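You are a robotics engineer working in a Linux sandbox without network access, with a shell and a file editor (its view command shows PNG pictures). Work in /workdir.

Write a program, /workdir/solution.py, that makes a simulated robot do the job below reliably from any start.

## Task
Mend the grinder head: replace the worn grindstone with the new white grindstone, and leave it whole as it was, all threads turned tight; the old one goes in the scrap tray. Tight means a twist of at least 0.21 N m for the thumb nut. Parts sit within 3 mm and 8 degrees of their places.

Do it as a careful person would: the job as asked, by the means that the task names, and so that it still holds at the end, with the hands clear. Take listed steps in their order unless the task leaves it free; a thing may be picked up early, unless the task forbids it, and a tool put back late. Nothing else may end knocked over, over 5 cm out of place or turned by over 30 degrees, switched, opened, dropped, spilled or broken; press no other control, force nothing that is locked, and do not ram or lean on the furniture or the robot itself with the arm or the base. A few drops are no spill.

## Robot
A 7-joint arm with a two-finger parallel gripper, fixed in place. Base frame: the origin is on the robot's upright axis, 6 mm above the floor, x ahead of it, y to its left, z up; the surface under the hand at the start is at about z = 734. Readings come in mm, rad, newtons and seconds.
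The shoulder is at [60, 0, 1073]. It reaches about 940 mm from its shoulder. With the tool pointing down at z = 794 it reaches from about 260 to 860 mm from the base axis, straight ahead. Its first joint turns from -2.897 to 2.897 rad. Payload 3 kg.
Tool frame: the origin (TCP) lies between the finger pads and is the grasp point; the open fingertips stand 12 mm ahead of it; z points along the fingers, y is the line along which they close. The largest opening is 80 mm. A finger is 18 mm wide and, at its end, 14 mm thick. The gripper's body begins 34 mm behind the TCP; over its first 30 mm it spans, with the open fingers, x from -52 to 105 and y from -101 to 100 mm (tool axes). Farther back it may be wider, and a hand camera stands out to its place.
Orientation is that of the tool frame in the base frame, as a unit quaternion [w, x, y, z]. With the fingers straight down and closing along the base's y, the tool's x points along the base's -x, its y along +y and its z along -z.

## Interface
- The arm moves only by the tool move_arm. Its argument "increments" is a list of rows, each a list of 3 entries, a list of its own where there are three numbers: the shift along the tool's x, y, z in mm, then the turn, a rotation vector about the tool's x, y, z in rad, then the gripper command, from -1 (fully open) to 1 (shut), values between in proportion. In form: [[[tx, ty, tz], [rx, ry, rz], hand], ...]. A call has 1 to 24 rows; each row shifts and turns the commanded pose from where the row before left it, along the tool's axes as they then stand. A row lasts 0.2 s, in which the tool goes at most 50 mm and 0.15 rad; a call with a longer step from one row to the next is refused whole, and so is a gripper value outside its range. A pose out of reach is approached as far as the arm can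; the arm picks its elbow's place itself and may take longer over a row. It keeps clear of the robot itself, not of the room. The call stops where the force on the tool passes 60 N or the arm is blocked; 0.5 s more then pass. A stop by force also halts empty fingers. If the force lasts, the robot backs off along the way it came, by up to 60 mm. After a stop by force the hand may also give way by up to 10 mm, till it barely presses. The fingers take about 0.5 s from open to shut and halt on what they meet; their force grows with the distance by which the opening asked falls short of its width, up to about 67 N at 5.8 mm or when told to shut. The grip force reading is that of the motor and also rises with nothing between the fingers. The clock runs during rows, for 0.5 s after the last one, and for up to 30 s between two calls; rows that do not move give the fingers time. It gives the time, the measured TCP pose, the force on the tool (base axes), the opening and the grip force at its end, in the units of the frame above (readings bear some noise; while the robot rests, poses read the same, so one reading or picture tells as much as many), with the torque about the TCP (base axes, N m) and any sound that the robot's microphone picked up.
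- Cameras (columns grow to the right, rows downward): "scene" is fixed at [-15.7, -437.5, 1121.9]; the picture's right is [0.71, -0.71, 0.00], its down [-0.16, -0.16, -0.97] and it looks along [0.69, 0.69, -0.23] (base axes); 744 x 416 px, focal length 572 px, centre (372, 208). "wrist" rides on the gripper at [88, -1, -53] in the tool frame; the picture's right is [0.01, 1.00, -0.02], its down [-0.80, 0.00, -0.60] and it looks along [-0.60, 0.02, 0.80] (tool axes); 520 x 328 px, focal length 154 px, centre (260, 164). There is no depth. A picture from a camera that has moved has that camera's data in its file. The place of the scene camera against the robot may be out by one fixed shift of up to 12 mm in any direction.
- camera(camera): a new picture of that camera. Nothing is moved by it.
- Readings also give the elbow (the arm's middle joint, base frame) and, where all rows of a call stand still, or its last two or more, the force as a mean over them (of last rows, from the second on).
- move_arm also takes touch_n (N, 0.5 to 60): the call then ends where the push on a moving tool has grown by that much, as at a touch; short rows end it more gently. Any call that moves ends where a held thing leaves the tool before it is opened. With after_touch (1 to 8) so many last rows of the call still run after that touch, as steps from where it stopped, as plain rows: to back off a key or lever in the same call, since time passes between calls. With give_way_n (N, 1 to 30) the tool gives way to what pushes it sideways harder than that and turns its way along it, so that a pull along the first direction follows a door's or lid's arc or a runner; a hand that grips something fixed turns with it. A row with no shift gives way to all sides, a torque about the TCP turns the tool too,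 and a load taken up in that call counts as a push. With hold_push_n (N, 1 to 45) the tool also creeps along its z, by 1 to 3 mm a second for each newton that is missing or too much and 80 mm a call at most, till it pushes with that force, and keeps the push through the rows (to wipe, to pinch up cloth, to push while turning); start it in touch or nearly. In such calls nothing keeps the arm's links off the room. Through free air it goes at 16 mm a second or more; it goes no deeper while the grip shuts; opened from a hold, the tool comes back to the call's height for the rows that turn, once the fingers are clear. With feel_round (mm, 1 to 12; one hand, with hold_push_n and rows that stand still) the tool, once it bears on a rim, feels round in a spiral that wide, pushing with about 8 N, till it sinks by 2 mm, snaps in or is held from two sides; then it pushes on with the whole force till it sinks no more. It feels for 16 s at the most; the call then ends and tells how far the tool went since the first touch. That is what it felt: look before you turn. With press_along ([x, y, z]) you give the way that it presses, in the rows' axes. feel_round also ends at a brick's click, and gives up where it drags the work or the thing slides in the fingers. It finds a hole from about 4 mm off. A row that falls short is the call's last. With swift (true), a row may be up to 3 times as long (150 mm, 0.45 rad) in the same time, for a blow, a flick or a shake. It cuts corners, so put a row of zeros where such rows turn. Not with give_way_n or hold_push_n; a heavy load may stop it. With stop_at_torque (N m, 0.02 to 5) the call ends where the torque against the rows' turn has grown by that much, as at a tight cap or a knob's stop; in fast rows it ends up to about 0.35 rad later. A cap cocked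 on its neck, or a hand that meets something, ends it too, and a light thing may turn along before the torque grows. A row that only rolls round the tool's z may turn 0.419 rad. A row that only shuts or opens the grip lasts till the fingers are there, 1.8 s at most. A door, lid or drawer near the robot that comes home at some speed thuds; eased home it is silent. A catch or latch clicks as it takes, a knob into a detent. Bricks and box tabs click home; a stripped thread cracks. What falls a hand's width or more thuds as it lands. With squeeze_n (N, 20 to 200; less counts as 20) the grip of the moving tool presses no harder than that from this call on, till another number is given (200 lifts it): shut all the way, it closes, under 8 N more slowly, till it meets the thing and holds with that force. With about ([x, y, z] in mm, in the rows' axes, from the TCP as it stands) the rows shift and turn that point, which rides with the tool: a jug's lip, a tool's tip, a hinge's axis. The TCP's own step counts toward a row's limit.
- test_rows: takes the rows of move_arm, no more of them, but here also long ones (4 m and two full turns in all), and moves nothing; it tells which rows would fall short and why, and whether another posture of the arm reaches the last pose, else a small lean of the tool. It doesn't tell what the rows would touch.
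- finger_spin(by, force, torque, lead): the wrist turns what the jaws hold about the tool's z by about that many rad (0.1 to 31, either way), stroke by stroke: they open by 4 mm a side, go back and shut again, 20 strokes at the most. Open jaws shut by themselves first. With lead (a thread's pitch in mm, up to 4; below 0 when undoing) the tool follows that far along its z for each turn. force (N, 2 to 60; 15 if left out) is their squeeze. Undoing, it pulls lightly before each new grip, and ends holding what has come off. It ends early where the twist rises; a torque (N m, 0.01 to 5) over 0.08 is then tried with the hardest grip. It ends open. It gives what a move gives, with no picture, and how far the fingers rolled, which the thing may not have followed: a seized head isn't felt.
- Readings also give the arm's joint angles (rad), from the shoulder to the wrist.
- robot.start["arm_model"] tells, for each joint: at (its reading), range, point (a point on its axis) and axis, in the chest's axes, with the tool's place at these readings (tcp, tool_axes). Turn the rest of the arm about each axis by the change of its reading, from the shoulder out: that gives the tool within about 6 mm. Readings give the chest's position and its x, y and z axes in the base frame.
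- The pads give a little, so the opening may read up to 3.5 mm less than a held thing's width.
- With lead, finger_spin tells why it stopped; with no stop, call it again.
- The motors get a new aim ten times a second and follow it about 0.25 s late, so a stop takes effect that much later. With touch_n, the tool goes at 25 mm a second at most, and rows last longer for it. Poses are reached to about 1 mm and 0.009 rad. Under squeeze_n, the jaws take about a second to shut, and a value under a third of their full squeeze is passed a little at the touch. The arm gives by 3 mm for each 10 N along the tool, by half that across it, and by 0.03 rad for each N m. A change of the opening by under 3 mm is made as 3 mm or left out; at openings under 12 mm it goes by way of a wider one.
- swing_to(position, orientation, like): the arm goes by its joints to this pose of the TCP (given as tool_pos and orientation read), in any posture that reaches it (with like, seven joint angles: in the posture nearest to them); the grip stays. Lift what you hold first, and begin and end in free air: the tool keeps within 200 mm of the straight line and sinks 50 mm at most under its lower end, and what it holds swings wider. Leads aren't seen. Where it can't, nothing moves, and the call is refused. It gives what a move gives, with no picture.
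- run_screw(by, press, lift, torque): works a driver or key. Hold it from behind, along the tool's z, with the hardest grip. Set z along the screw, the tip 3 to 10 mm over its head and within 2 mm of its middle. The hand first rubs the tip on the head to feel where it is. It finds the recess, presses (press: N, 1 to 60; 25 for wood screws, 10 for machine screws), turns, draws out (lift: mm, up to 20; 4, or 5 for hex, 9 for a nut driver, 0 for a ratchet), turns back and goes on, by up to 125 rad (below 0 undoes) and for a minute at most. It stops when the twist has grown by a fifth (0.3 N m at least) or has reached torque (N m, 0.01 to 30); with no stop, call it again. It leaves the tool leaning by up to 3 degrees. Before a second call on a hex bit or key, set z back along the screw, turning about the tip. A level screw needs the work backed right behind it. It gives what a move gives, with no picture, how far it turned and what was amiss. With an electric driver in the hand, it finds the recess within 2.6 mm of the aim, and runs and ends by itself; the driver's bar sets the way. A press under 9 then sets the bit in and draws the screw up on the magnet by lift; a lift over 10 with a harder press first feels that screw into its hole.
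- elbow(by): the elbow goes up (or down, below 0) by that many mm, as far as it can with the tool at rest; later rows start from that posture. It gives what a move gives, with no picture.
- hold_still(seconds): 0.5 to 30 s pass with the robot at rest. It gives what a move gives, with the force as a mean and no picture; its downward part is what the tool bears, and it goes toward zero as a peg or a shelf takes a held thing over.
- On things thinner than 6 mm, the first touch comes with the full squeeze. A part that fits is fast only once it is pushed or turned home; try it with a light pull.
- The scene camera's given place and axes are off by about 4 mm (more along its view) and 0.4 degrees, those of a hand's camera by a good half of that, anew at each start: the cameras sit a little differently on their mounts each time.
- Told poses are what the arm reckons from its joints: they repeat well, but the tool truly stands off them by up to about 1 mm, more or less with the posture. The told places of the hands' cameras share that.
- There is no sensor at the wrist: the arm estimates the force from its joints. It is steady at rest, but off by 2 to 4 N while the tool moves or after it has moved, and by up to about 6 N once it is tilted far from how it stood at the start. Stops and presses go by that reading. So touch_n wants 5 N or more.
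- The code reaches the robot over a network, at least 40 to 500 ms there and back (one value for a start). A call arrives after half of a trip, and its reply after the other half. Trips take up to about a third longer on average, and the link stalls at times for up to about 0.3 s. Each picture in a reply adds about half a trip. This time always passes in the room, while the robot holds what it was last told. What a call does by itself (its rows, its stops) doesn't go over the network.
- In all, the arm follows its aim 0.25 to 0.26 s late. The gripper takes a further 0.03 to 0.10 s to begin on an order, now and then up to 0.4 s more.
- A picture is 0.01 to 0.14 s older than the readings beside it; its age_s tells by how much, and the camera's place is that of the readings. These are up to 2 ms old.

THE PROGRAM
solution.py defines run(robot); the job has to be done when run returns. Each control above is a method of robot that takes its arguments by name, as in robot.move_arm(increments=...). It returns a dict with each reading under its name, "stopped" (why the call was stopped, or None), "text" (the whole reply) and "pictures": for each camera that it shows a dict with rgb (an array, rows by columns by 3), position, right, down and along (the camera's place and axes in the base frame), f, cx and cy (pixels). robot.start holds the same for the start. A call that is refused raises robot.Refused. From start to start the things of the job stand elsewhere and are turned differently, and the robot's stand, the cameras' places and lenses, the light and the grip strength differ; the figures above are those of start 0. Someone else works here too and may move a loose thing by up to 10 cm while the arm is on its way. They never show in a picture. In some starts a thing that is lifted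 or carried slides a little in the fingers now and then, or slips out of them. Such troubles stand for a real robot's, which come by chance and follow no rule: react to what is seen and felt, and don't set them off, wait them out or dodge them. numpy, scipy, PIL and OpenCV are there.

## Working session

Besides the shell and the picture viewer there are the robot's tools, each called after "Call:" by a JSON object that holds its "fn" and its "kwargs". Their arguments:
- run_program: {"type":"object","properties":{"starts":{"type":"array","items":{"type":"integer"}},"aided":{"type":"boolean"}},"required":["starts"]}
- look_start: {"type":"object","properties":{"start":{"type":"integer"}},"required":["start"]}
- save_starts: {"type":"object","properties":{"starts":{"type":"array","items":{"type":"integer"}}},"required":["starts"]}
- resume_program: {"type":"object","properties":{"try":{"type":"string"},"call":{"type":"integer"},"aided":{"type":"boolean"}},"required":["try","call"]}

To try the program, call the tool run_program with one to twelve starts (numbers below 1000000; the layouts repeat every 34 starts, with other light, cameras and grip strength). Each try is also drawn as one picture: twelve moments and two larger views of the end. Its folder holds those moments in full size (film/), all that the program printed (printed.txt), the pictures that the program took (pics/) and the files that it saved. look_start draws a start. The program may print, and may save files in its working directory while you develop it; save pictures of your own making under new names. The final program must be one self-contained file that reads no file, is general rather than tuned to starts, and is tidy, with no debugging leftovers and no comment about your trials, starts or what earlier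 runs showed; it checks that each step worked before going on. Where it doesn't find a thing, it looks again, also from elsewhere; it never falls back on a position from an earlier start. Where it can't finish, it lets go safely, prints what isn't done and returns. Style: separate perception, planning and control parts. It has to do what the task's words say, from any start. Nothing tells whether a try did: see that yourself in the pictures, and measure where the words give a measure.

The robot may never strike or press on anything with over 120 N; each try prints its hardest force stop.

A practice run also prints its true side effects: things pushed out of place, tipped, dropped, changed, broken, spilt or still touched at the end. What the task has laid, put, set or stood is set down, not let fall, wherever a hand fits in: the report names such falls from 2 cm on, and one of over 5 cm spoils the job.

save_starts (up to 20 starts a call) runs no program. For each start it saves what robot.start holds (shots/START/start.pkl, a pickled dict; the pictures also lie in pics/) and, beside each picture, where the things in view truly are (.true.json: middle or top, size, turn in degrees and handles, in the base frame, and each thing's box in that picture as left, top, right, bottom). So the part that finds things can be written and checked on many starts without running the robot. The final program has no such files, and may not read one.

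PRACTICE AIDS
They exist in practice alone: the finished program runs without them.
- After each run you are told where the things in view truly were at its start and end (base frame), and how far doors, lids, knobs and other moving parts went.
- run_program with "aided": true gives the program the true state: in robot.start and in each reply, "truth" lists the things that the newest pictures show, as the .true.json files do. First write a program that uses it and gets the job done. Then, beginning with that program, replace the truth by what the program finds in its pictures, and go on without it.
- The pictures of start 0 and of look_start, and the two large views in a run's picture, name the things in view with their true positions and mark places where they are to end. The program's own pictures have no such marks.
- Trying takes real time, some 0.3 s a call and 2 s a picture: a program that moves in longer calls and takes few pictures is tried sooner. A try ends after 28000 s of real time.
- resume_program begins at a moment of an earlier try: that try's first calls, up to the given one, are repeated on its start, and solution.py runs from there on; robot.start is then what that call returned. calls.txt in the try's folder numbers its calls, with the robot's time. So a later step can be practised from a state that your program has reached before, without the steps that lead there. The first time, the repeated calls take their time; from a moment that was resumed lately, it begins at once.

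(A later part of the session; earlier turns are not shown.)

```bash
cd /workdir && cat src/c_view.py
```

```text
# ======================================================================================
# Perception
# ======================================================================================

MOUNT_PLAY = (2.0, 2.0, 3.5, 0.006, 0.006, 0.006)     # of the wrist camera on its bracket


def sample(image, pixels):
    """Interpolated values of an image with channels; zero outside it."""
    flat = np.nan_to_num(pixels.reshape(-1, 2)).T[::-1]
    values = [ndimage.map_coordinates(image[..., k], flat, order=1)
              for k in range(image.shape[2])]
    return np.stack(values, axis=-1).reshape(pixels.shape[:-1] + (image.shape[2],))


class View:
    """One picture, with its camera and, for the wrist camera, the hand that shows in it."""

    def __init__(self, picture, tool=None, gap=FULL_GAP, mount=None):
        axes = np.column_stack([picture["right"], picture["down"], picture["along"]])
        self.told = pose(picture["position"], Rotation.from_matrix(axes).as_matrix())
        self.camera = self.told if mount is None else self.told @ mount
        self.focal = picture["f"]
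        self.centre = np.array([picture["cx"], picture["cy"]]) - 0.5
        self.tool, self.gap = tool, gap
        self.colour = cv2.GaussianBlur(np.asarray(picture["rgb"], np.float32), (0, 0), 0.7)
        dx = cv2.Sobel(self.colour, cv2.CV_32F, 1, 0, scale=1 / 8)
        dy = cv2.Sobel(self.colour, cv2.CV_32F, 0, 1, scale=1 / 8)
        xx, yy, xy = (dx * dx).sum(2), (dy * dy).sum(2), (dx * dy).sum(2)
        self.grain = float(np.percentile(xx + yy, 25)) * 8 + 1.0
        self.slopes = np.dstack([dx, dy])
        # The direction of each edge as a doubled angle, of unit length where it is clear.
        self.edges = np.dstack([xx - yy, 2 * xy]) / (xx + yy + 2 * self.grain)[..., None]

    @property
    def eye(self):
        return self.camera[:3, 3]

    def pixel_size(self, point):
        return max(1.0, (point - self.eye) @ self.camera[:3, 2]) / self.focal

    def project(self, points, camera=None):
        camera = self.camera if camera is None else camera
        local = (points - camera[:3, 3]) @ camera[:3, :3]
        return self.centre + self.focal * local[..., :2] / np.maximum(local[..., 2:], 1.0)

    def project_edges(self, points, tangents):
        """Pixels of edge points, and the unit normals of the edges there."""
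        pixels = self.project(points)
        along = self.project(points + 0.2 * tangents) - pixels
        along /= np.linalg.norm(along, axis=-1, keepdims=True) + 1e-12
        return pixels, np.stack([-along[..., 1], along[..., 0]], axis=-1)

    def colour_at(self, points):
        return sample(self.colour, self.project(points))

    def shows(self, points):
        """Which points are within the picture and not behind the hand."""
        pixels = self.project(points)
        size = np.array(self.colour.shape[1::-1])
        shown = np.all((pixels > 3) & (pixels < size - 4), axis=-1)
        if self.tool is not None:
            to_tool = inverse(self.tool)
            eye = transform(to_tool, self.eye)
            ray = transform(to_tool, points) - eye + 1e-9
            for low, high in self._hand_boxes():
                a, b = (np.array(low) - eye) / ray, (np.array(high) - eye) / ray
                enter, leave = np.minimum(a, b).max(-1), np.maximum(a, b).min(-1)
                shown &= ~((enter < leave) & (enter < 1) & (leave > 0))
        return shown

    def _hand_boxes(self):
        half = self.gap / 2
        boxes = [((-35, -105, -120), (33, 105, -34))]
        for side in (-1, 1):
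            boxes.append(((-10, side * (half - 1), -10), (11, side * (half + 16), 13)))
            boxes.append(((-11, side * (half + 5), -40), (12, side * (half + 27), -8)))
        return boxes

    def outline(self, shape, place, scale):
        """The edges of a shape at a pose that this picture shows, in the shape's frame."""
        points, tangents = shape.seen_from(transform(inverse(place), self.eye) / scale)
        shown = self.shows(transform(place, points * scale))
        return points[shown], tangents[shown]

    def agreement(self, pixels, normals, edges=None):
        """Near 1 where the picture has a clear edge with that normal, near 0 where it has none."""
        edges = self.edges if edges is None else edges
        column = np.clip(np.rint(pixels[..., 0]), 0, edges.shape[1] - 1).astype(int)
        row = np.clip(np.rint(pixels[..., 1]), 0, edges.shape[0] - 1).astype(int)
        found = edges[row, column]
        nx, ny = normals[..., 0], normals[..., 1]
        return found[..., 0] * (nx * nx - ny * ny) + found[..., 1] * 2 * nx * ny

    def nearest_edges(self, pixels, normals, reach):
        """For each point, the offset along its normal to the likeliest edge, and a weight."""
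        step = 0.5
        offsets = np.arange(-reach - step, reach + 1.5 * step, step)
        slopes = sample(self.slopes, pixels[:, None] + offsets[:, None] * normals[:, None])
        nx, ny = normals[:, 0, None, None], normals[:, 1, None, None]
        across = np.sum((slopes[..., :3] * nx + slopes[..., 3:] * ny) ** 2, axis=2)
        total = np.sum(slopes ** 2, axis=2)
        clear = (np.clip(2 * across - total, 0, None) / (total + self.grain))[:, 1:-1]
        strength = np.sqrt(across)
        before, here, after = strength[:, :-2], strength[:, 1:-1], strength[:, 2:]
        peak = (here >= before) & (here > after)
        merit = peak * clear * np.sqrt(here) * np.exp(-(offsets[1:-1] / reach) ** 2)
        best = np.arange(len(pixels)), merit.argmax(1)
        bend = np.minimum(before[best] - 2 * here[best] + after[best], -1e-6)
        fine = np.clip(0.5 * (before[best] - after[best]) / bend, -0.5, 0.5)
        return offsets[1:-1][best[1]] + step * fine, (peak * clear)[best]


@dataclass
class Sighting:
    place: np.ndarray
    scale: float
    quality: float               # share of the expected edges that the pictures show
    mount: np.ndarray = None     # how the camera truly sits against its assumed pose


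def fit_shape(views, shape, guess, scale, freedom, frame=None, scale_freedom=0.0,
              mount_freedom=(0,) * 6, reaches=(3, 2.5, 2, 2, 1.5, 1.5)):
    """Moves a shape from a guessed pose till its edges lie on those of the pictures.

    freedom tells how far it may be off along and about the axes of frame (or its own);
    mount_freedom tells the same for the camera on its bracket.
    """
    frame = guess if frame is None else frame
    within = inverse(frame) @ guess
    spread = np.concatenate([freedom, [scale_freedom], mount_freedom])
    free = np.flatnonzero(spread)

    def unpack(state):
        v = np.zeros(len(spread))
        v[free] = state * spread[free]
        return frame @ pose(v[:3], v[3:6]) @ within, scale * (1 + v[6]), pose(v[7:10], v[10:])

    state, quality = np.zeros(len(free)), 0.0
    for reach in reaches:
        trials = [unpack(state + nudge) for nudge in [0, *(1e-3 * np.eye(len(free)))]]
        place, size, _ = trials[0]
        matrix, pull, matches = np.eye(len(free)), -state, []
        for view in views:
            points, tangents = view.outline(shape, place, size)
            if len(points) < 8:
                continue
            _, normals = view.project_edges(transform(place, points * size),
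                                            tangents @ place[:3, :3].T)
            pixels, *nudged = [view.project(transform(p, points * s), view.camera @ mount)
                               for p, s, mount in trials]
            jacobian = np.sum((nudged - pixels) * normals, axis=2).T / 1e-3
            offset, clear = view.nearest_edges(pixels, normals, reach)
            weight = 2 * clear / (1 + (offset / (0.35 * reach)) ** 2)
            matrix = matrix + jacobian.T @ (weight[:, None] * jacobian)
            pull = pull + jacobian.T @ (weight * offset)
            matches.append(clear * np.exp(-offset ** 2))
        if not matches:
            return Sighting(guess, scale, 0.0)
        state = state + np.linalg.solve(matrix, pull)
        quality = float(np.concatenate(matches).mean())
    place, size, mount = unpack(state)
    return Sighting(place, size, quality, mount)


def best_place(view, shape, scale, places, shifts, step):
    """Of all these places, each with all these shifts, the one whose edges the view shows best."""
    blur = max(0.7, 0.5 * step / view.pixel_size(places[0][:3, 3]))
    edges = cv2.GaussianBlur(view.edges, (0, 0), blur)
    best_score, best = -np.inf, places[0]
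    for place in places:
        points, tangents = view.outline(shape, place, scale)
        if len(points) < 8:
            continue
        points = transform(place, points * scale)
        _, normals = view.project_edges(points, tangents @ place[:3, :3].T)
        scores = view.agreement(view.project(points + shifts[:, None]), normals, edges).mean(1)
        if scores.max() > best_score:
            best_score, best = scores.max(), shifted(place, shifts[scores.argmax()])
    return best


def tint_contrast(view, tint, inside, outside, spots, evenness=0.0):
    """For each spot, how much more of a tint the inside points show than the outside ones."""
    tinted = tint(view.colour)[..., None]
    contrast = np.zeros(len(spots))
    for offsets, sign in ((inside, 1), (outside, -1)):
        points = spots[:, None] + offsets
        shown = view.shows(points)
        share = shown / np.maximum(shown.sum(1, keepdims=True), 1)
        values = sample(tinted, view.project(points))[..., 0]
        mean = np.sum(values * share, axis=1)
        spread = np.sqrt(np.sum((values - mean[:, None]) ** 2 * share, axis=1))
        contrast += np.where(shown.mean(1) > 0.4, sign * mean - evenness * spread, np.nan)
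    return contrast


def peaks(spots, scores, least, spacing, count):
    """The best-scoring spots that lie well apart."""
    scores, found = np.nan_to_num(scores), []
    while len(found) < count and scores.max() > least:
        found.append(spots[scores.argmax()])
        scores[np.linalg.norm(spots - found[-1], axis=1) < spacing] = 0
    return found


def likely_spots(view, kind, scale, near, radius):
    """The few spots round a point where a thing's patch of colour seems to be."""
    patch = kind.patch
    inside = np.vstack([circle(r, patch.z, 12) for r in np.linspace(patch.inner, patch.outer, 3)])
    outside = circle(patch.around, patch.z, 20)
    spots = near + level_grid(radius, max(patch.outer / 8, radius / 120, 1.5))
    contrast = tint_contrast(view, patch.tint, inside * scale, outside * scale, spots, 0.5)
    return peaks(spots, contrast, 0.1, max(patch.around, 25), 8)


def sightings(view, kind, scale, near, radius, yaws=None, sizes=(1.0,)):
    """Fits of a thing that stands upright round a point, the best first."""
    low, high = (0, 2 * np.pi / kind.symmetry) if yaws is None else yaws
    found = []
    for spot in likely_spots(view, kind, scale, near, radius):
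        step = max(view.pixel_size(spot), kind.radius / 35)
        turns = [upright(spot, yaw) for yaw in np.arange(low, high, 1.5 * step / kind.radius)]
        shifts = level_grid(min(0.3 * kind.patch.around, 18) + 2 * step, step)
        for size in sizes:
            guess = best_place(view, kind.shape, scale * size, turns, shifts, step)
            found.append(fit_shape([view], kind.shape, guess, scale * size, (4, 4, 0, 0, 0, 0.1),
                                   scale_freedom=0.03 * (len(sizes) > 1)))
    return sorted(found, key=lambda sighting: -sighting.quality)


def head_spots(views, shoulder, table_z):
    """Spots within the arm's reach that look like the red head from afar, the best first."""
    spots = at_height(shoulder, table_z) + level_grid(950, 10)
    spots = spots[np.linalg.norm(spots[:, :2] - shoulder[:2], axis=1) > 300]
    inside = np.vstack([circle(58, 7, 10), circle(40, 86, 10), circle(22, 105, 5),
                        circle(22, 122, 5)])
    outside = np.vstack([circle(135, 0, 16), circle(110, 70, 8), circle(80, 130, 8)])
    contrasts = np.array([tint_contrast(view, red, inside, outside, spots) for view in views])
    contrast = np.nansum(contrasts, axis=0) / (np.isfinite(contrasts).sum(0) + 0.5)
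    return peaks(spots, contrast, 0.2, 200, 3)


def head_in_depth(views, rough):
    """The head from views at two distances, trying several heights for the table under it."""
    near, yaw, fits = views[-1], yaw_of(rough.place), []
    for rise in np.arange(-24, 25, 8):
        spot = rough.place[:3, 3] + rise * UP
        for seen in sightings(near, HEAD, 1.0, spot, 40, (yaw - 0.1, yaw + 0.1), (0.97, 1.04))[:1]:
            fits.append(fit_shape(views, HEAD.shape, seen.place, seen.scale, (6, 6, 6, 0, 0, 0.05),
                                  scale_freedom=0.03, mount_freedom=MOUNT_PLAY))
    return max(fits, key=lambda fit: fit.quality, default=None)


class TableMap:
    """How much bare table there is round each cell of a grid."""

    CELL = 5

    def __init__(self, view, centre):
        line = np.arange(-500, 501, self.CELL)
        x, y = np.meshgrid(line, line)
        cells = centre + np.dstack([x, y, 0 * x])
        shown = view.shows(cells)
        tone = np.log(view.colour_at(cells) + 10)
        tone -= np.median(tone[shown & (np.hypot(x, y) < 200)], axis=0)
        shade = tone.mean(-1)
        hue = np.linalg.norm(cv2.blur(tone - shade[..., None], (3, 3)), axis=-1)
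        steep = np.linalg.norm(np.gradient(cv2.blur(tone, (3, 3)), axis=(0, 1)), axis=(0, 3))
        plain = shown & (hue < 0.12) & (np.abs(shade) < 0.6) & (steep < 0.09)
        regions, _ = ndimage.label(ndimage.binary_opening(plain, iterations=2))
        bare = regions == np.bincount(regions[regions > 0], minlength=2)[1:].argmax() + 1
        self.cells = cells.reshape(-1, 3)
        self.room = ndimage.distance_transform_edt(np.pad(bare, 1))[1:-1, 1:-1].ravel() * self.CELL

    def block(self, spot):
        self.room = np.minimum(self.room, np.linalg.norm(self.cells[:, :2] - spot[:2], axis=1) - 30)


def turned_by_bore(views, place, scale):
    """The auger's pose, turned so that it matches the dark corners of its six-sided bore."""
    ring = np.vstack([circle(radius, AUGER.height, 120) for radius in (5.65, 6.15, 6.65)])
    wave = np.exp(6j * np.arctan2(ring[:, 1], ring[:, 0]))
    total = sum(view.colour_at(transform(place, ring * scale)).sum(1) @ wave for view in views)
    return place @ upright((0, 0, 0), np.angle(total) / 6)


def refit(views, kind, scale, guess, freedom, frame=None):
    """A close fit of a part whose pose is known to a few millimetres."""
    seen = fit_shape(views, kind.shape, guess, scale, freedom, frame,
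                     reaches=(4, 3, 3, 2, 2, 2, 1.5, 1.5))
    if kind is AUGER:
        seen.place = turned_by_bore(views, seen.place, scale)
    return seen


def carried_place(view, kind, scale, guess):
    """Where a part hangs between the jaws, in which it may have sunk, swung or turned."""
    tool, freedom = view.tool, (0.5, 0.2, 3, 0, 0.04, 0.05)
    turns = np.arange(0, 0.2, 2.2 / kind.radius)
    places = [tool @ pose(turn=(0, swing, turn)) @ inverse(tool) @ guess
              for swing in np.linspace(-0.24, 0.24, 9) for turn in np.union1d(-turns, turns)]
    slides = np.array([x * tool[:3, 0] + z * tool[:3, 2]
                       for x in (-3, 0, 3) for z in np.arange(-6, 15)])
    kept, moved = (refit([view], kind, scale, start, freedom, tool)
                   for start in (guess, best_place(view, kind.shape, scale, places, slides, 1)))
    return moved if moved.quality > kept.quality + 0.05 else kept
```

```bash
cd /workdir && cat src/d_plan.py src/e_control.py
```

```text
# ======================================================================================
# Planning
# ======================================================================================

@dataclass(eq=False)
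class Thing:
    name: str
    kind: Kind
    scale: float
    place: np.ndarray            # where it was last seen or left
    seat: np.ndarray = None      # where it belongs on the head
    mounted: bool = False
    held: np.ndarray = None      # its pose in the tool frame while it is gripped
    looks: np.ndarray = None     # the same, as the wrist camera alone made it out

    @property
    def spot(self):
        return self.place[:3, 3]

    @property
    def radius(self):
        return self.kind.radius * self.scale

    @property
    def height(self):
        return self.kind.height * self.scale

    @property
    def width(self):
        return self.kind.width * self.scale

    @property
    def open_gap(self):
        beside_throat = self.kind is NUT and self.mounted
        return min(FULL_GAP, self.width + (6.5 if beside_throat else 16))

    def grip_point(self, place, lean=0.0):
        height, offset = self.kind.grip
        return transform(place, (height * self.scale + offset + 4 * abs(lean)) * UP)

    def turned_like(self, place, yaw):
        """Of the poses that look the same as place, the one whose heading is nearest to yaw."""
        return place @ upright((0, 0, 0), yaw - yaw_of(place)
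                               - wrap(yaw - yaw_of(place), 2 * np.pi / self.kind.symmetry))


class Reach:
    """What the arm can get to, from its link lengths and the range of its last joint."""

    def __init__(self, start):
        model = start["arm_model"]
        shoulder, elbow, wrist = (np.array(model["point"][k]) for k in (0, 3, 4))
        self.shoulder = start["chest position"] + shoulder @ np.array(start["chest axes"])
        self.length = np.linalg.norm(elbow - shoulder) + np.linalg.norm(wrist - elbow)
        hand, axis = model["tcp"] - wrist, np.array(model["axis"][6])
        self.hand_length, self.hand_offset = abs(hand @ axis), np.linalg.norm(np.cross(hand, axis))
        self.mid_roll = -np.mean(model["range"][6])

    def bearing(self, point):
        return float(np.arctan2(point[1] - self.shoulder[1], point[0] - self.shoulder[0]))

    def unwound_yaw(self, tool):
        """The hand's heading, counted so that the last joint stays within its range."""
        middle = self.bearing(tool[:3, 3]) + self.mid_roll
        return middle + wrap(yaw_of(tool) - middle)

    def allows(self, tool):
        way = tool[:3, 3] - self.hand_length * tool[:3, 2] - self.shoulder
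        across = np.linalg.norm(np.cross(way, tool[:3, 2])) - self.hand_offset
        roll = wrap(yaw_of(tool) - self.bearing(tool[:3, 3]) - self.mid_roll)
        return np.hypot(way @ tool[:3, 2], across) < self.length - 10 and abs(roll) < 2.5

    def drawn_in(self, tool):
        """The pose moved towards the shoulder as far as it takes to reach it."""
        inward = -heading(self.bearing(tool[:3, 3]))
        poses = (shifted(tool, by * inward) for by in range(0, 300, 5))
        return next((candidate for candidate in poses if self.allows(candidate)), tool)


def pillars_of(shape, place, scale):
    """The room that a thing takes, as rows of x, y, radius and top."""
    rows = [(x, y, top, radius) for x, y, radius, _, top in shape.solids]
    rows = np.array(rows + [(*point, 2.0) for point in shape.points[::4]]) * scale
    tops = transform(place, rows[:, :3])
    return np.column_stack([tops[:, :2], rows[:, 3], tops[:, 2]])


def hand_clearance(tool, gap, pillars):
    """The least distance from the gripper's body and fingers to any of the pillars."""
    body = [(x, y, -34) for x in np.linspace(-52, 105, 17) for y in np.linspace(-101, 101, 21)]
    fingers = [(x, side * (gap / 2 + y), z) for x in (-9, 0, 9) for side in (-1, 1)
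               for y, z in ((0, FINGERTIP), (7, FINGERTIP), (14, FINGERTIP), (16, -5), (25, -20))]
    points = transform(tool, body + fingers)[:, None]
    beside = np.linalg.norm(points[..., :2] - pillars[:, :2], axis=-1) - pillars[:, 2]
    return float(np.maximum(beside, points[..., 2] - pillars[:, 3]).min())


def best_hand_pose(candidates, gap, pillars, reach, spot, yaw):
    """A reachable pose clear of the pillars, if possible upright, over spot and heading at yaw."""
    def merit(tool):
        return (min(hand_clearance(tool, gap, pillars), 14) - 15 * (np.pi - tilt_of(tool))
                - 0.15 * apart(tool[:3, 3], spot) - 2 * abs(wrap(yaw_of(tool) - yaw)))
    return max(filter(reach.allows, candidates), key=merit, default=None)


def plan_grip(thing, pillars, reach, yaw):
    """The hand's pose for gripping a thing that stands on the table."""
    candidates = [hand_pose(thing.grip_point(thing.place, lean), yaw + turn, lean)
                  for turn in np.radians(np.arange(-180, 180, 15)) for lean in (0, 0.2, 0.35)]
    return best_hand_pose(candidates, thing.open_gap, pillars, reach, thing.spot, yaw)


def plan_release(thing, place, ways, pillars, reach, yaw):
    """Of so many ways round to bring a held thing to a place, the one that suits the hand."""
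    candidates = [place @ upright((0, 0, 0), 2 * np.pi * k / ways) @ inverse(thing.held)
                  for k in range(ways)]
    tool = best_hand_pose(candidates, thing.open_gap, pillars, reach, place[:3, 3], yaw)
    return None if tool is None else tool @ thing.held


def plan_parking(thing, table, head, others, reach):
    """Bare table for a thing: near the head, in easy reach, with room for the hand round it."""
    def distance(point):
        return np.linalg.norm(table.cells[:, :2] - point[:2], axis=1)

    ahead = -transform(inverse(head.place), table.cells)[:, 1]
    fit = (distance(head.spot) > 205) & (ahead > 40) & (table.room > thing.radius + 10)
    fit &= (distance(reach.shoulder) > 330) & (distance(reach.shoulder) < reach.length)
    if not fit.any():
        return None
    spare = np.min([table.room] + [distance(other.spot) - other.radius for other in others], 0)
    crowding = np.maximum(0, max(thing.radius + 20, 60) - spare)
    cost = distance(thing.seat[:3, 3]) - 0.2 * ahead + 8 * crowding
    return table.cells[np.where(fit, cost, np.inf).argmin()]


def plan_scrapping(stone, tray, pillars, reach):
    """The hand's pose for standing a stone level in the tray, leaning where that is far off."""
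    play = max(0.0, 55 * tray.scale - stone.radius - 3)
    floor = shifted(tray.place, 4 * UP)
    offsets = [(0, 0, 0)] + [(x, y, 0) for x in (-play, 0, play) for y in (-play, 0, play)]
    yaw = reach.bearing(tray.spot)
    candidates = [hand_pose(stone.grip_point(floor @ pose(offset), lean), yaw + turn, lean)
                  for offset in offsets for turn in np.radians(np.arange(-90, 91, 15))
                  for lean in (0, 0.15, 0.25, 0.35, 0.45, 0.52)]
    return best_hand_pose(candidates, stone.open_gap, pillars, reach, tray.spot, yaw)


def search_pattern(step, rings):
    """Level offsets from the middle outward."""
    yield np.zeros(3)
    for ring in range(1, rings + 1):
        yield from circle(ring * step, 0, 6 * ring)


# ======================================================================================
# Control
# ======================================================================================

ROWS_PER_CALL = 24
TURN_PER_ROW = 0.14
ROLL_PER_ROW = 0.41
SHUT = 0.0


class Setback(Exception):
    """A step did not work out."""


class Arm:
    """Moves the tool, and keeps track of the pose that the robot was last told."""

    def __init__(self, robot):
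        self.robot = robot
        self.reading = robot.start
        self.reach = Reach(robot.start)
        self.aim = self.pose
        self.opening = self.gap
        self.mount = None

    @property
    def pose(self):
        w, x, y, z = self.reading["orientation"]
        return pose(self.reading["tool_pos"], Rotation.from_quat([x, y, z, w]).as_matrix())

    @property
    def height(self):
        return self.reading["tool_pos"][2]

    @property
    def gap(self):
        return self.reading["finger_gap"]

    @property
    def twist(self):
        """The torque against tightening."""
        return self.reading["moment"][2]

    def look(self, camera="wrist"):
        picture = self.robot.camera(camera=camera)["pictures"][camera]
        return View(picture, self.pose, self.gap, self.mount if camera == "wrist" else None)

    def run(self, steps, **options):
        """Runs steps of (shift, turn, opening) in the tool's axes; tells whether all of them ran."""
        for first in range(0, len(steps), ROWS_PER_CALL):
            batch = steps[first:first + ROWS_PER_CALL]
            rows = [[[float(v) for v in shift], [float(v) for v in turn],
                     float(np.clip(1 - 2 * gap / FULL_GAP, -1, 1))] for shift, turn, gap in batch]
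            self.reading = self.robot.move_arm(increments=rows, **options)
            for shift, turn, self.opening in batch:
                self.aim = self.aim @ pose(shift, turn)
            if self.reading["stopped"] or np.linalg.norm((self.pose - self.aim)[:3, 3]) > 15:
                self.aim = self.pose
                return False
        return True

    def steps_between(self, start, end, step, gap):
        """A straight way in even steps, turning the way round that the last joint allows."""
        yaws = [self.reach.unwound_yaw(tool) for tool in (start, end)]
        first, last = (upright((0, 0, 0), -yaw) @ pose(turn=tool[:3, :3])
                       for yaw, tool in zip(yaws, (start, end)))
        way, swing, tip = end[:3, 3] - start[:3, 3], yaws[1] - yaws[0], turn_between(first, last)
        count = int(max(np.linalg.norm(way) / step,
                        (abs(swing) + np.linalg.norm(tip)) / TURN_PER_ROW)) + 1
        poses = [upright(start[:3, 3] + share * way, yaws[0] + share * swing)
                 @ first @ pose(turn=share * tip) for share in np.linspace(0, 1, count + 1)]
        return [((inverse(a) @ b)[:3, 3], turn_between(a, b), gap)
                for a, b in zip(poses, poses[1:])]

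    def move(self, *targets, step=45.0, gap=None):
        """Goes through free air by way of these poses."""
        gap = self.opening if gap is None else gap
        steps = [one for start, end in zip((self.aim, *targets), targets)
                 for one in self.steps_between(start, end, step, gap)]
        if not self.run(steps):
            raise Setback("the arm was stopped on its way")
        error = (inverse(self.aim) @ self.pose)[:3, 3]
        self.aim = self.aim @ pose(0.4 * error, 0.4 * turn_between(self.aim, self.pose))

    def feel(self, target, force, step=2.0):
        """Goes slowly towards a pose; tells whether it touched something on the way."""
        return not self.run(self.steps_between(self.aim, target, step, self.opening), touch_n=force)

    def grip(self, gap):
        self.run(jaws(gap))


def jaws(gap):
    return [((0, 0, 0), (0, 0, 0), gap)]


def plunge(depth, gap=SHUT):
    return [((0, 0, depth), (0, 0, 0), gap)]


def roll(angle, gap=SHUT, per_row=ROLL_PER_ROW):
    count = int(np.ceil(abs(angle) / per_row))
    return [((0, 0, 0), (0, 0, angle / count), gap)] * count


def orbit(held, angle):
    """Turns a held part clockwise about its own axis, however it sits in the jaws."""
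    count = int(np.ceil(abs(angle) / TURN_PER_ROW))
    step = held @ upright((0, 0, 0), -angle / count) @ inverse(held)
    return [(step[:3, 3], turn_between(np.eye(4), step), SHUT)] * count
```

```bash
cd /workdir && cat src/f_job.py; cat dev/debug.py dev/sub.py dev/tl.py dev/show.py
```

```text
# ======================================================================================
# The job
# ======================================================================================

ROUGH_TABLE_Z = 734.0
PITCH = 1.25
STROKE = np.pi
FIRST_THREAD = STUD_TOP - 7       # height of the foot of a nut that is about to take the thread
TIGHT_TWIST = 0.55
ATTEMPTS = 5


class Mender:
    def __init__(self, robot):
        self.arm = Arm(robot)
        self.reach = self.arm.reach
        self.head = self.tray = self.table = None
        self.parts = []

    # ---- Getting about -----------------------------------------------------------------

    @property
    def table_z(self):
        return ROUGH_TABLE_Z if self.head is None else self.head.spot[2]

    @property
    def square_yaw(self):
        """The hand's heading that has the jaws close along the line of the studs."""
        return yaw_of(self.head.place) + np.pi / 2

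    def travel(self, target, gap=None, cruise=None, step=45.0):
        """Goes up, across above everything on the table, and down to a pose in free air."""
        cruise = self.table_z + 175 if cruise is None else cruise
        corners = [lifted_to(end, cruise) for end in (self.arm.aim, target) if end[2, 3] < cruise]
        self.arm.move(*corners, target, gap=gap, step=step)

    def carry(self, part, place):
        """Brings a held part to a pose in free air, no higher than it has to go."""
        cover, start = self.stack[0], self.arm.aim[:3, 3]
        foot = self.table_z + part.kind.entry * part.scale + 14
        if cover.mounted and passes_at(start, place[:3, 3], cover.spot) < 65 * cover.scale:
            foot = cover.spot[2] + cover.height + 14
        target = place @ inverse(part.held)
        self.travel(target, cruise=foot + target[2, 3] - place[2, 3], step=30)

    def pillars(self, *left_out):
        things = [thing for thing in (*self.parts, self.tray) if thing not in left_out]
        return np.vstack([pillars_of(BODY, self.head.place, self.head.scale)]
                         + [pillars_of(t.kind.shape, t.place, t.scale) for t in things])

    # ---- Looking -----------------------------------------------------------------------

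    def look_at(self, spot, height, back=0.0, turn=0.0, gap=None):
        """A wrist picture from over a spot on the table, or from back towards the robot."""
        yaw = self.reach.bearing(spot)
        position = at_height(spot - back * heading(yaw), self.table_z + height)
        self.travel(self.reach.drawn_in(hand_pose(position, yaw + turn)), gap)
        return self.arm.look()

    def head_candidates(self):
        arm, shoulder = self.arm, self.reach.shoulder
        views = [View(picture, arm.pose, arm.gap) for picture in arm.reading["pictures"].values()]
        ahead = self.reach.bearing(arm.pose[:3, 3])
        yield from head_spots(views, shoulder, ROUGH_TABLE_Z)
        for turn in (0.0, 0.6, -0.6):
            view = self.look_at(shoulder + 450 * heading(ahead + turn), 380)
            yield from head_spots([view, arm.look("scene")], shoulder, ROUGH_TABLE_Z)

    def find_head(self):
        """Returns a first fit of the head and the two pictures that gave it."""
        for spot in self.head_candidates():
            yaw = self.reach.bearing(spot)
            views = [self.look_at(spot, 325, back=200)]
            seen = sightings(views[0], HEAD, 1.0, spot, 150, (yaw - np.pi, yaw), (0.95, 1.05))
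            if seen and seen[0].quality > 0.42:
                views.append(self.look_at(seen[0].place[:3, 3], 240, back=30))
                fit = head_in_depth(views, seen[0])
                if fit and fit.quality > 0.42:
                    return fit, views
        raise Setback("the grinder head was not found")

    def measure_head(self, fit, views):
        """Fixes the head's pose and the camera's mount from several sides, its height by touch."""
        arm, reaches = self.arm, (6, 5, 4, 4, 3, 3, 2, 2, 1.5, 1.5)
        self.head = Thing("grinder head", HEAD, fit.scale, fit.place)
        for turn in (1.7, -1.3, 0.0):
            views.append(self.look_at(self.head.spot, 185 if turn else 165, turn=turn))
        from_top = Shape().include(HEAD.shape, z=-HEAD.height)
        fit = fit_shape(views, from_top, shifted(fit.place, self.head.height * UP), fit.scale,
                        (5, 5, 8, 0, 0, 0.05), None, 0.04, MOUNT_PLAY, reaches)
        on_rim = hand_pose(fit.place[:3, 3] + FINGERTIP * UP, yaw_of(arm.aim))
        arm.move(shifted(on_rim, 12 * UP), gap=44 * fit.scale)
        if not arm.feel(shifted(on_rim, -10 * UP), 6):
            raise Setback("the head's throat was not felt")
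        top = lifted_to(fit.place, arm.height - FINGERTIP - 0.2)
        views.append(arm.look())
        arm.move(shifted(arm.aim, 15 * UP))
        fit = fit_shape(views, from_top, top, fit.scale,
                        (5, 5, 0, 0, 0, 0.05), None, 0.04, MOUNT_PLAY, reaches)
        if fit.quality < 0.42:
            raise Setback("the head was not seen well enough")
        arm.mount = fit.mount
        self.head.scale = fit.scale
        self.head.place = shifted(fit.place, -self.head.height * UP)

    def survey(self):
        fit, views = self.find_head()
        self.measure_head(fit, views)
        head, overview = self.head, views[0]
        overview.camera = overview.told @ self.arm.mount
        self.table = TableMap(overview, head.spot - 100 * heading(self.square_yaw))

        def part(name, kind, x=0.0):
            seat = head.place @ pose(np.array([x, 0, kind.seat]) * head.scale)
            self.parts.append(Thing(name, kind, head.scale, seat, seat, mounted=True))
            return self.parts[-1]

        self.nuts = [part("left thumb nut", NUT, -STUD_OFFSET),
                     part("right thumb nut", NUT, STUD_OFFSET)]
        self.stack = [part("cover", COVER), part("upper plate", PLATE), part("auger", AUGER)]
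        self.worn = part("worn grindstone", WORN_STONE)
        self.white = part("white grindstone", WHITE_STONE)
        self.white.mounted = False
        self.white.place = head.place
        self.tray = Thing("scrap tray", TRAY, 1.0, head.place)
        for thing in (self.white, self.tray):
            if not self.spot_in(overview, thing, 450):
                self.search(thing)

    def spot_in(self, view, thing, radius):
        """Looks in a picture for a thing on the table, round where it was; tells if it is there."""
        kind, near = thing.kind, at_height(thing.spot, self.table_z)
        if kind is WHITE_STONE and view.eye[2] - self.table_z > 230:
            kind = DISTANT_STONE
        scale, sizes = (1.0, (0.93, 1.0, 1.07)) if kind is TRAY else (thing.scale, (1.0,))
        taken = [other.spot for other in self.parts if other is not thing and not other.mounted]
        found = [seen for seen in sightings(view, kind, scale, near, radius, sizes=sizes)
                 if seen.quality > 0.42 and apart(seen.place[:3, 3], self.head.spot) > 70
                 and (kind is TRAY or all(apart(seen.place[:3, 3], spot) > 22 for spot in taken))]
        if found:
            seen = max(found, key=lambda one: one.quality - apart(one.place[:3, 3], near) / 500)
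            thing.place = thing.turned_like(seen.place, yaw_of(thing.place))
            thing.scale = seen.scale
        return bool(found)

    def search(self, thing):
        """Looks for a thing from higher up and from several sides."""
        front = self.head.spot - 180 * heading(self.square_yaw)
        side = 220 * heading(self.square_yaw + np.pi / 2)
        for spot, height in ((thing.spot, 200), (front, 300), (front + side, 240),
                             (front - side, 240), (front, 200)):
            if self.spot_in(self.look_at(spot, height, back=30), thing, 400):
                return
        raise Setback(f"the {thing.name} was not found")

    def update_hold(self, part):
        """Checks that a part is still in the hand and notes how it hangs; tells if it has slid."""
        arm = self.arm
        self.check_hold(part)
        seen = carried_place(arm.look(), part.kind, part.scale, arm.pose @ part.looks)
        slide = inverse(arm.pose) @ seen.place @ inverse(part.looks)
        rim = transform(part.looks, circle(part.radius, part.height / 2, 8))
        if seen.quality < 0.42 or np.linalg.norm(transform(slide, rim) - rim, axis=1).max() < 1.3:
            return False
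        part.held, part.looks = slide @ part.held, slide @ part.looks
        return True

    def check_hold(self, part):
        if abs(self.arm.gap - part.width) > 4:
            raise Setback(f"the {part.name} is not between the jaws")

    # ---- Taking and leaving ------------------------------------------------------------

    def above(self, part, tool):
        """The pose over a grip from which the fingertips have yet to come down round the part."""
        return lifted_to(tool, part.spot[2] + part.height + FINGERTIP + 12)

    def reach_round(self, part, tool):
        """Brings the open jaws down round a part."""
        arm = self.arm
        self.travel(self.above(part, tool), part.open_gap)
        if arm.feel(tool, 10, step=5) and arm.height > tool[2, 3] + 3:
            raise Setback(f"the fingers met something at the {part.name}")

    def shut_on(self, part):
        arm = self.arm
        arm.grip(SHUT)
        self.check_hold(part)
        part.held = inverse(arm.pose) @ part.place
        part.held[1, 3] = 0.0
        part.looks = part.held

    def pick_from_table(self, part, yaw):
        """Takes a part up with the hand heading near yaw(), and measures how it is held."""
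        arm, kind, scale = self.arm, part.kind, part.scale
        for _ in range(2 * ATTEMPTS):
            before = part.spot
            top_view = self.look_at(before, 135, back=-45, gap=part.open_gap)
            if not self.spot_in(top_view, part, 130):
                self.search(part)
            elif apart(before, part.spot) < 5:
                break
        part.place = refit([top_view], kind, scale, part.place, (2, 2, 0, 0, 0, 0.1)).place
        tool = plan_grip(part, self.pillars(part), self.reach, yaw())
        if tool is None:
            raise Setback(f"the {part.name} is out of reach")
        self.reach_round(part, tool)
        free = refit([top_view, arm.look()], kind, scale, part.place, (2, 2, 1.5, 0, 0, 0.1))
        if free.quality < 0.42:
            raise Setback(f"the {part.name} is no longer where it was")
        part.place = free.place
        self.shut_on(part)
        view = arm.look()
        gripped = refit([view], kind, scale, arm.pose @ part.held, (2, 2, 0, 0, 0, 0.1))
        part.held = inverse(arm.pose) @ gripped.place
        part.looks = inverse(arm.pose) @ carried_place(view, kind, scale, gripped.place).place
        arm.move(shifted(arm.aim, 12 * UP), step=8)

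    def pick_from_head(self, part, lean=0.0):
        self.reach_round(part, hand_pose(part.grip_point(part.place, lean), self.square_yaw, lean))
        self.shut_on(part)
        self.draw_off(part)

    def draw_off(self, part):
        arm = self.arm
        rise = self.table_z + part.kind.entry * part.scale + 6 - (arm.aim @ part.held)[2, 3]
        stuck = arm.feel(shifted(arm.aim, rise * UP), 50, step=5)
        self.check_hold(part)
        if stuck:
            raise Setback(f"the {part.name} does not come off")
        part.mounted = False

    def let_go(self, part):
        arm = self.arm
        held = arm.pose @ part.held
        part.place, part.held = upright(held[:3, 3], yaw_of(held)), None
        arm.grip(part.open_gap)
        arm.move(self.above(part, arm.aim), step=20)

    def set_down(self, part, place):
        arm = self.arm
        self.carry(part, shifted(place, 40 * UP))
        self.update_hold(part)
        tool = place @ inverse(part.held)
        if arm.feel(shifted(tool, 8 * UP), 10, step=5):
            raise Setback(f"something is in the way of the {part.name}")
        if not arm.feel(shifted(tool, -8 * UP), 6):
            raise Setback(f"nothing bears the {part.name}")
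        self.check_hold(part)
        self.let_go(part)

    def park(self, part):
        others = [t for t in (*self.parts, self.tray) if t is not part and not t.mounted]
        spot = plan_parking(part, self.table, self.head, others, self.reach)
        if spot is None:
            raise Setback(f"there is no room for the {part.name}")
        aim = self.arm.aim
        self.set_down(part, plan_release(part, upright(spot, yaw_of(aim @ part.held)), 24,
                                         self.pillars(part), self.reach, yaw_of(aim)))

    def slide_on(self, part, seat, slack):
        """Lowers a held part over its shaft or studs till it is within slack of a pose."""
        arm = self.arm
        entry = self.table_z + part.kind.entry * part.scale
        self.carry(part, lifted_to(seat, entry + 12))
        pattern = list(search_pattern(1.1, 2) if part.kind is NUT else search_pattern(1.8, 1))
        offsets = iter(pattern)
        for _ in range(len(pattern)):
            if self.update_hold(part):
                offsets = iter(pattern)
            goal = shifted(seat, next(offsets))
            arm.move(lifted_to(goal, entry + 5) @ inverse(part.held), step=5)
            arm.feel(shifted(goal, -5 * UP) @ inverse(part.held), 10, step=3)
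            self.check_hold(part)
            if (arm.pose @ part.held)[2, 3] < seat[2, 3] + slack:
                return
            arm.move(shifted(arm.aim, (entry + 8 - (arm.aim @ part.held)[2, 3]) * UP), step=5)
        raise Setback(f"the {part.name} does not go on")

    # ---- Threads -----------------------------------------------------------------------

    def stroke_ends(self, nut):
        """The hand's headings between which it swings a nut: after and before tightening."""
        low = self.reach.unwound_yaw(hand_pose(nut.seat[:3, 3], self.square_yaw)) - 1.1
        return low, low + STROKE

    def is_threaded(self):
        """Pulls lightly at the gripped nut, and tells whether it held."""
        arm = self.arm
        height = arm.height
        pull = height + 5 - arm.aim[2, 3]
        arm.run(plunge(-pull))
        held = arm.height - height < 2.5
        if held:
            arm.run(plunge(pull))
        return held

    def regrip(self, nut, yaw, height):
        """Opens the jaws, swings them round the nut to a heading and shuts them again."""
        arm, gap = self.arm, nut.width + 10
        tool = hand_pose(at_height(nut.seat[:3, 3], height), yaw_of(arm.aim))
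        arm.run(jaws(gap) + arm.steps_between(arm.aim, tool, 10, gap)
                + roll(self.reach.unwound_yaw(tool) - yaw, gap) + jaws(SHUT))
        self.check_hold(nut)

    def unscrew(self, nut):
        arm, yaw = self.arm, self.stroke_ends(nut)[0]
        self.reach_round(nut, hand_pose(nut.grip_point(nut.place), yaw))
        self.shut_on(nut)
        loose = lifted_to(nut.seat, self.table_z + FIRST_THREAD * nut.scale)
        for stroke in range(30):
            arm.run(roll(-STROKE))
            nut.place = lifted_to(nut.seat, min(nut.spot[2] + PITCH / 2, loose[2, 3]))
            nut.held = nut.looks = inverse(arm.pose) @ loose
            if loose[2, 3] - nut.spot[2] < 3.5 and not self.is_threaded():
                return self.draw_off(nut)
            self.regrip(nut, yaw, nut.grip_point(nut.place)[2])
        raise Setback(f"the {nut.name} does not come undone")

    def screw_on(self, nut):
        arm, yaw = self.arm, self.stroke_ends(nut)[1]
        loose = upright(at_height(nut.seat[:3, 3], self.table_z + FIRST_THREAD * nut.scale),
                        yaw + yaw_of(arm.aim @ nut.held) - yaw_of(arm.aim))
        self.slide_on(nut, loose, 4)
        arm.run(plunge(2))
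        nut.mounted, nut.place = True, loose
        idle_twists = [arm.twist]
        for stroke in range(24):
            pace = TURN_PER_ROW if nut.spot[2] < nut.seat[2, 3] + 1.5 else ROLL_PER_ROW
            steps = roll(STROKE, per_row=pace) if stroke else orbit(nut.held, STROKE)
            if arm.run(steps, stop_at_torque=0.35):
                idle_twists.append(arm.twist)
            elif self.tighten(nut, np.median(idle_twists)):
                self.let_go(nut)
                nut.place = nut.seat
                return
            if stroke == 0 and not self.is_threaded():
                raise Setback(f"the {nut.name} did not take the thread")
            nut.place = lifted_to(nut.seat, max(nut.spot[2] - PITCH / 2, nut.seat[2, 3]))
            self.regrip(nut, yaw, nut.grip_point(nut.place)[2] - 1)
        raise Setback(f"the {nut.name} does not get tight")

    def tighten(self, nut, idle_twist):
        """Turns on in small steps while the stroke lasts; tells whether the nut is tight."""
        arm, twists = self.arm, []
        while self.reach.unwound_yaw(arm.aim) > self.stroke_ends(nut)[0]:
            arm.run(roll(0.1))
            twists.append(arm.twist - idle_twist)
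            if len(twists) >= 3 and min(twists[-3:]) > 0.4 and np.mean(twists[-3:]) > TIGHT_TWIST:
                return True
            if len(twists) >= 12 and np.mean(twists[-12:]) > 0.33:
                return True
        return False

    # ---- The steps ---------------------------------------------------------------------

    def take_off(self, part):
        if not part.mounted:
            return
        if part.kind is NUT:
            self.unscrew(part)
        else:
            self.pick_from_head(part)
        self.park(part)

    def scrap(self, stone):
        tool = plan_scrapping(stone, self.tray, self.pillars(stone), self.reach)
        self.pick_from_head(stone, np.pi - tilt_of(tool))
        for _ in range(ATTEMPTS):
            self.carry(stone, lifted_to(tool @ stone.held, self.table_z + 120))
            before = self.tray.spot
            if not self.spot_in(self.arm.look(), self.tray, 130):
                self.search(self.tray)
            tool = plan_scrapping(stone, self.tray, self.pillars(stone), self.reach)
            if apart(before, self.tray.spot) < 15:
                break
        place = tool @ stone.held
        self.set_down(stone, upright(at_height(place[:3, 3], self.table_z + 4), yaw_of(place)))

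    def put_on(self, part):
        if part.kind is NUT:
            self.pick_from_table(part, lambda: self.stroke_ends(part)[1])
            return self.screw_on(part)
        self.pick_from_table(
            part, lambda: yaw_of(part.turned_like(part.place, yaw_of(part.seat))) + np.pi / 2)
        self.slide_on(part, plan_release(part, part.seat, part.kind.symmetry, self.pillars(part),
                                         self.reach, self.square_yaw), 2)
        self.let_go(part)
        part.mounted = True

    def recover(self, part):
        """Frees the hand after a setback, and finds out where the part has got to."""
        arm = self.arm
        if part.held is not None and not part.mounted and abs(arm.gap - part.width) < 4:
            return self.park(part)
        lost, part.held = part.held is not None and not part.mounted, None
        arm.grip(part.open_gap)
        arm.move(lifted_to(arm.aim, self.table_z + 175))
        if lost:
            part.place = upright(at_height(arm.aim[:3, 3], self.table_z), yaw_of(part.place))
            self.search(part)

    def persist(self, step, part):
        for attempts_left in reversed(range(ATTEMPTS)):
            try:
                return step(part)
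            except Setback:
                if not attempts_left:
                    raise
                self.recover(part)

    def mend(self):
        self.survey()
        for part in self.nuts + self.stack:
            self.persist(self.take_off, part)
        self.persist(self.scrap, self.worn)
        for part in [self.white] + self.stack[::-1] + self.nuts:
            self.persist(self.put_on, part)
        self.look_at(self.head.spot, 300, back=120, gap=FULL_GAP)


def run(robot):
    Mender(robot).mend()


# ---------------- development only ----------------
import pickle, traceback
np.set_printoptions(suppress=True, precision=2, linewidth=200)
import builtins
_log=open('log.txt','w')
def print(*a):
    builtins.print(*a,file=_log,flush=True)
    if not str(a[0]).startswith((' ','==')): builtins.print(*a)
class Spy:
    def __init__(s, robot):
        s.r=robot; s.start=robot.start; s.Refused=robot.Refused; s.last=robot.start; s.n=0; s.calls=0; s.truth=None; s.stack=[]
    def move_arm(s, **kw):
        rep=s.last=s.r.move_arm(**kw); s.calls+=1
        w,x,y,z=rep['orientation']; T=pose(rep['tool_pos'],Rotation.from_quat([x,y,z,w]).as_matrix())
        extra=[l for l in rep['text'].split('\n') if not l.startswith(('stops so far','chest','elbow','clock','orient','tool_pos','force','moment','finger_gap','grasp_force','joint','mean force'))]
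        print(f"  #{s.calls} t{rep['clock']} {s.stack[-1] if s.stack else ''} n{len(kw['increments'])} p{rep['tool_pos']} y{np.degrees(yaw_of(T)):.1f} F{rep['force']} Mz{rep['moment'][2]} g{rep['finger_gap']}/{rep['grasp_force']}", ' | '.join(extra)[:170])
        return rep
    def camera(s, **kw):
        rep=s.r.camera(**kw); s.calls+=1; s.pic=rep['pictures'][kw['camera']]; s.truth=rep.get('truth'); return rep
    def __getattr__(s, n):
        def f(**kw):
            s.calls+=1; return getattr(s.r,n)(**kw)
        return f
SPY=None
def _trace(cls,name):
    f=getattr(cls,name)
    def g(self,*a,**k):
        what=name+'('+','.join(x.name for x in a if isinstance(x,Thing))+')'
        if len(SPY.stack)<2: print('==',what,'call',SPY.calls)
        SPY.stack.append(name); SPY.what=what
        try: return f(self,*a,**k)
        except Setback as e:
            if not hasattr(e,'told'): print('!! SETBACK',what,e); e.told=1
            raise
        finally: SPY.stack.pop()
    setattr(cls,name,g)
def _fmt(T): return f"{T[:3,3].round(2)} yaw {np.degrees(yaw_of(T)):.1f} tilt {np.degrees(tilt_of(T)):.1f}"
def _truth(spot):
    if SPY.truth:
        for t in SPY.truth:
            if 'centre' in t and apart(t['centre'],spot)<25 and abs(t['foot_top_z'][0]-spot[2])<8: print('     T',t['name'],t['centre'],t['yaw'],t['tilt'],t['foot_top_z'])
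_look=Arm.look
def look(self,camera='wrist'):
    v=_look(self,camera); SPY.n+=1
    things=[dict(name=t.name,scale=t.scale,place=t.place,seat=t.seat,mounted=t.mounted,held=t.held,looks=t.looks) for t in (*MENDER.parts,MENDER.tray,MENDER.head) if t is not None]
    pickle.dump(dict(pic=SPY.pic,tool=self.pose,gap=self.gap,mount=self.mount if camera=='wrist' else None,truth=SPY.truth,things=things,stack=list(SPY.stack)),open(f'v{SPY.n:03d}.pkl','wb'))
    print(f'  #{SPY.calls} picture v{SPY.n:03d}',SPY.stack[-1:])
    if 'recover' in SPY.stack and SPY.truth: print('   ALL',[(t['name'][:9],t['centre'],t['tilt']) for t in SPY.truth if 'centre' in t and t['name'] not in('leaflet',)])
    return v
Arm.look=look
_spot=Mender.spot_in
def spot_in(self,view,thing,*a,**k):
    b=thing.place; r=_spot(self,view,thing,*a,**k); print('   spot',thing.name,r,_fmt(thing.place),'moved',round(apart(b[:3,3],thing.spot),1)); _truth(thing.spot); return r
Mender.spot_in=spot_in
_sightings=sightings
def sightings(*a,**k):
    r=_sightings(*a,**k); print('   sightings',[(round(x.quality,2),*x.place[:2,3].round().astype(int).tolist()) for x in r[:3]]); return r
_uh=Mender.update_hold
def update_hold(self,part):
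    r=_uh(self,part); h=self.arm.pose@part.held
    print('   held' if not r else '   SLID',part.name,_fmt(h)); _truth(h[:3,3]); return r
Mender.update_hold=update_hold
_cp=carried_place
def carried_place(view,kind,scale,guess):
    seen=_cp(view,kind,scale,guess); h=inverse(view.tool)@seen.place; ref=inverse(view.tool)@guess
    print('   hold',SPY.stack[-1][:6],'q',round(seen.quality,2),'d',(h-ref)[:3,3],'rot deg',np.degrees(Rotation.from_matrix(h[:3,:3]@ref[:3,:3].T).as_rotvec()))
    return seen
_mh=Mender.measure_head
def measure_head(self,*a):
    _mh(self,*a); print('   HEAD',_fmt(self.head.place),round(self.head.scale,4),'mount',self.arm.mount[:3,3],1e3*Rotation.from_matrix(self.arm.mount[:3,:3]).as_rotvec())
Mender.measure_head=measure_head
_lg=Mender.let_go
def let_go(self,part,*a,**k):
    h=self.arm.pose@part.held; print('   LETGO',part.name,_fmt(h),'vs seat',(h-part.seat)[:3,3],'over table',round(h[2,3]-self.table_z,2)); return _lg(self,part,*a,**k)
Mender.let_go=let_go
for _n,_f in list(vars(Mender).items()):
    if callable(_f) and _n not in('__init__','mend','pillars','above','note_hold','spot_in','travel','look_at','head_candidates','persist','steps','stroke_ends','check_hold'): _trace(Mender,_n)
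_init=Mender.__init__
def __init__(self,robot):
    global MENDER
    MENDER=self; _init(self,robot)
Mender.__init__=__init__
_run=run
def run(robot):
    global SPY
    SPY=Spy(robot)
    try: _run(SPY)
    except Exception: print(traceback.format_exc()[-500:])
def sub(p,pairs):
    s=open(p).read()
    for a,b in pairs:
        assert s.count(a)==1,(p,a,s.count(a))
        s=s.replace(a,b)
    open(p,'w').write(s)
def between(p,a,b,new):
    s=open(p).read(); i=s.index(a); j=s.index(b,i+1) if b else len(s)
    open(p,'w').write(s[:i]+new+s[j:])
import pickle,glob,sys,json,time
for _f in ('a_geometry','b_parts','c_view'): exec(open(f'/workdir/src/{_f}.py').read())
from PIL import Image, ImageDraw
def load(f,mount=None):
    d=pickle.load(open(f,'rb')); v=View(d['pic'],d['tool'] if 'tool' in d else pose(d['p'],d['R']),d['gap'],d.get('mount') if mount is None else mount); v.rgb=d['pic']['rgb']; v.truth=d.get('truth'); v.name=f; v.d=d; return v
def draw(v,items,size=500,pad=12):
    px=np.vstack([v.project(transform(p,v.outline(s,p,k)[0]*k)) for s,p,k in items])
    if not len(px): return Image.fromarray(v.rgb).resize((size,size))
    lo=np.floor(px.min(0)-pad).astype(int); hi=px.max(0)+pad; w=int(max(hi-lo)); z=size/w
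    im=Image.fromarray(v.rgb).crop((lo[0],lo[1],lo[0]+w,lo[1]+w)).resize((size,size),Image.BICUBIC); d=ImageDraw.Draw(im)
    for q in (px+0.5-lo)*z: d.ellipse([q[0]-1,q[1]-1,q[0]+.5,q[1]+.5],fill=(0,255,255))
    d.text((3,3),getattr(v,'name','')[-30:],fill=(255,255,0))
    return im
def sheet(ims,out='pics/t.png',cols=3):
    w,h=ims[0].size; W=Image.new('RGB',(w*cols,h*((len(ims)+cols-1)//cols)))
    for k,i in enumerate(ims): W.paste(i,((k%cols)*w,(k//cols)*h))
    W.save(out)
def shot(s):
    d=pickle.load(open(f'/workdir/shots/{s}/start.pkl','rb')); T={}
    for c in('scene','wrist'):
        j=json.load(open(f'/workdir/shots/{s}/pics/000_{c}.true.json'))
        for t in (j if isinstance(j,list) else j.get('things')): T[t['name']]=t
    return d,T
import sys,pickle,cv2,numpy as np
out,cols,scale=sys.argv[1],int(sys.argv[2]),float(sys.argv[3]); crop=None; ims=[]
for f in sys.argv[4:]:
    if f.startswith('crop='): crop=[int(v) for v in f[5:].split(',')]; continue
    im=np.asarray(pickle.load(open(f,'rb'))['pic']['rgb'])[...,::-1] if f.endswith('pkl') else cv2.imread(f)
    if crop: im=im[crop[1]:crop[3],crop[0]:crop[2]]
    ims.append(cv2.resize(np.ascontiguousarray(im),None,fx=scale,fy=scale,interpolation=cv2.INTER_CUBIC))
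h=max(i.shape[0] for i in ims); w=max(i.shape[1] for i in ims)
S=np.zeros((h*((len(ims)+cols-1)//cols),w*cols,3),np.uint8)
for k,i in enumerate(ims): S[k//cols*h:k//cols*h+i.shape[0],k%cols*w:k%cols*w+i.shape[1]]=i
cv2.imwrite(out,S)
```

```bash
cd /workdir && ls runs/018_start10 | head -30; ls runs/018_start10/film; cat runs/018_start10/printed.txt | head -40; nproc; free -g
```

```text
calls.txt
film
film.png
log.txt
pics
printed.txt
solution.py
v001.pkl
v002.pkl
v003.pkl
v004.pkl
v005.pkl
v006.pkl
v007.pkl
v008.pkl
v009.pkl
v010.pkl
v011.pkl
v012.pkl
v013.pkl
v014.pkl
v015.pkl
v016.pkl
v017.pkl
v018.pkl
v019.pkl
v020.pkl
v021.pkl
v022.pkl
v023.pkl
00_0s.png
01_37s.png
02_74s.png
03_101s.png
04_148s.png
05_211s.png
06_295s.png
07_410s.png
08_574s.png
09_677s.png
10_798s.png
11_918s.png
!! SETBACK carry(upper plate) the arm was stopped on its way
!! SETBACK reach_round(upper plate) the fingers met something at the upper plate
!! SETBACK reach_round(upper plate) the fingers met something at the upper plate
!! SETBACK reach_round(upper plate) the fingers met something at the upper plate
!! SETBACK reach_round(upper plate) the fingers met something at the upper plate
^
  File "solution.py", line 1345, in g
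    try: return f(self,*a,**k)
                ~^^^^^^^^^^^^^
  File "solution.py", line 1096, in pick_from_table
    self.reach_round(part, tool)
    ~~~~~~~~~~~~~~~~^^^^^^^^^^^^
  File "solution.py", line 1345, in g
    try: return f(self,*a,**k)
                ~^^^^^^^^^^^^^
  File "solution.py", line 1072, in reach_round
    raise Setback(f"the fingers met something at the {part.name}")
<run_path>.Setback: the fingers met something at the upper plate

2
               total        used        free      shared  buff/cache   available
Mem:               3           0           3           0           0           3
Swap:              0           0           0
```

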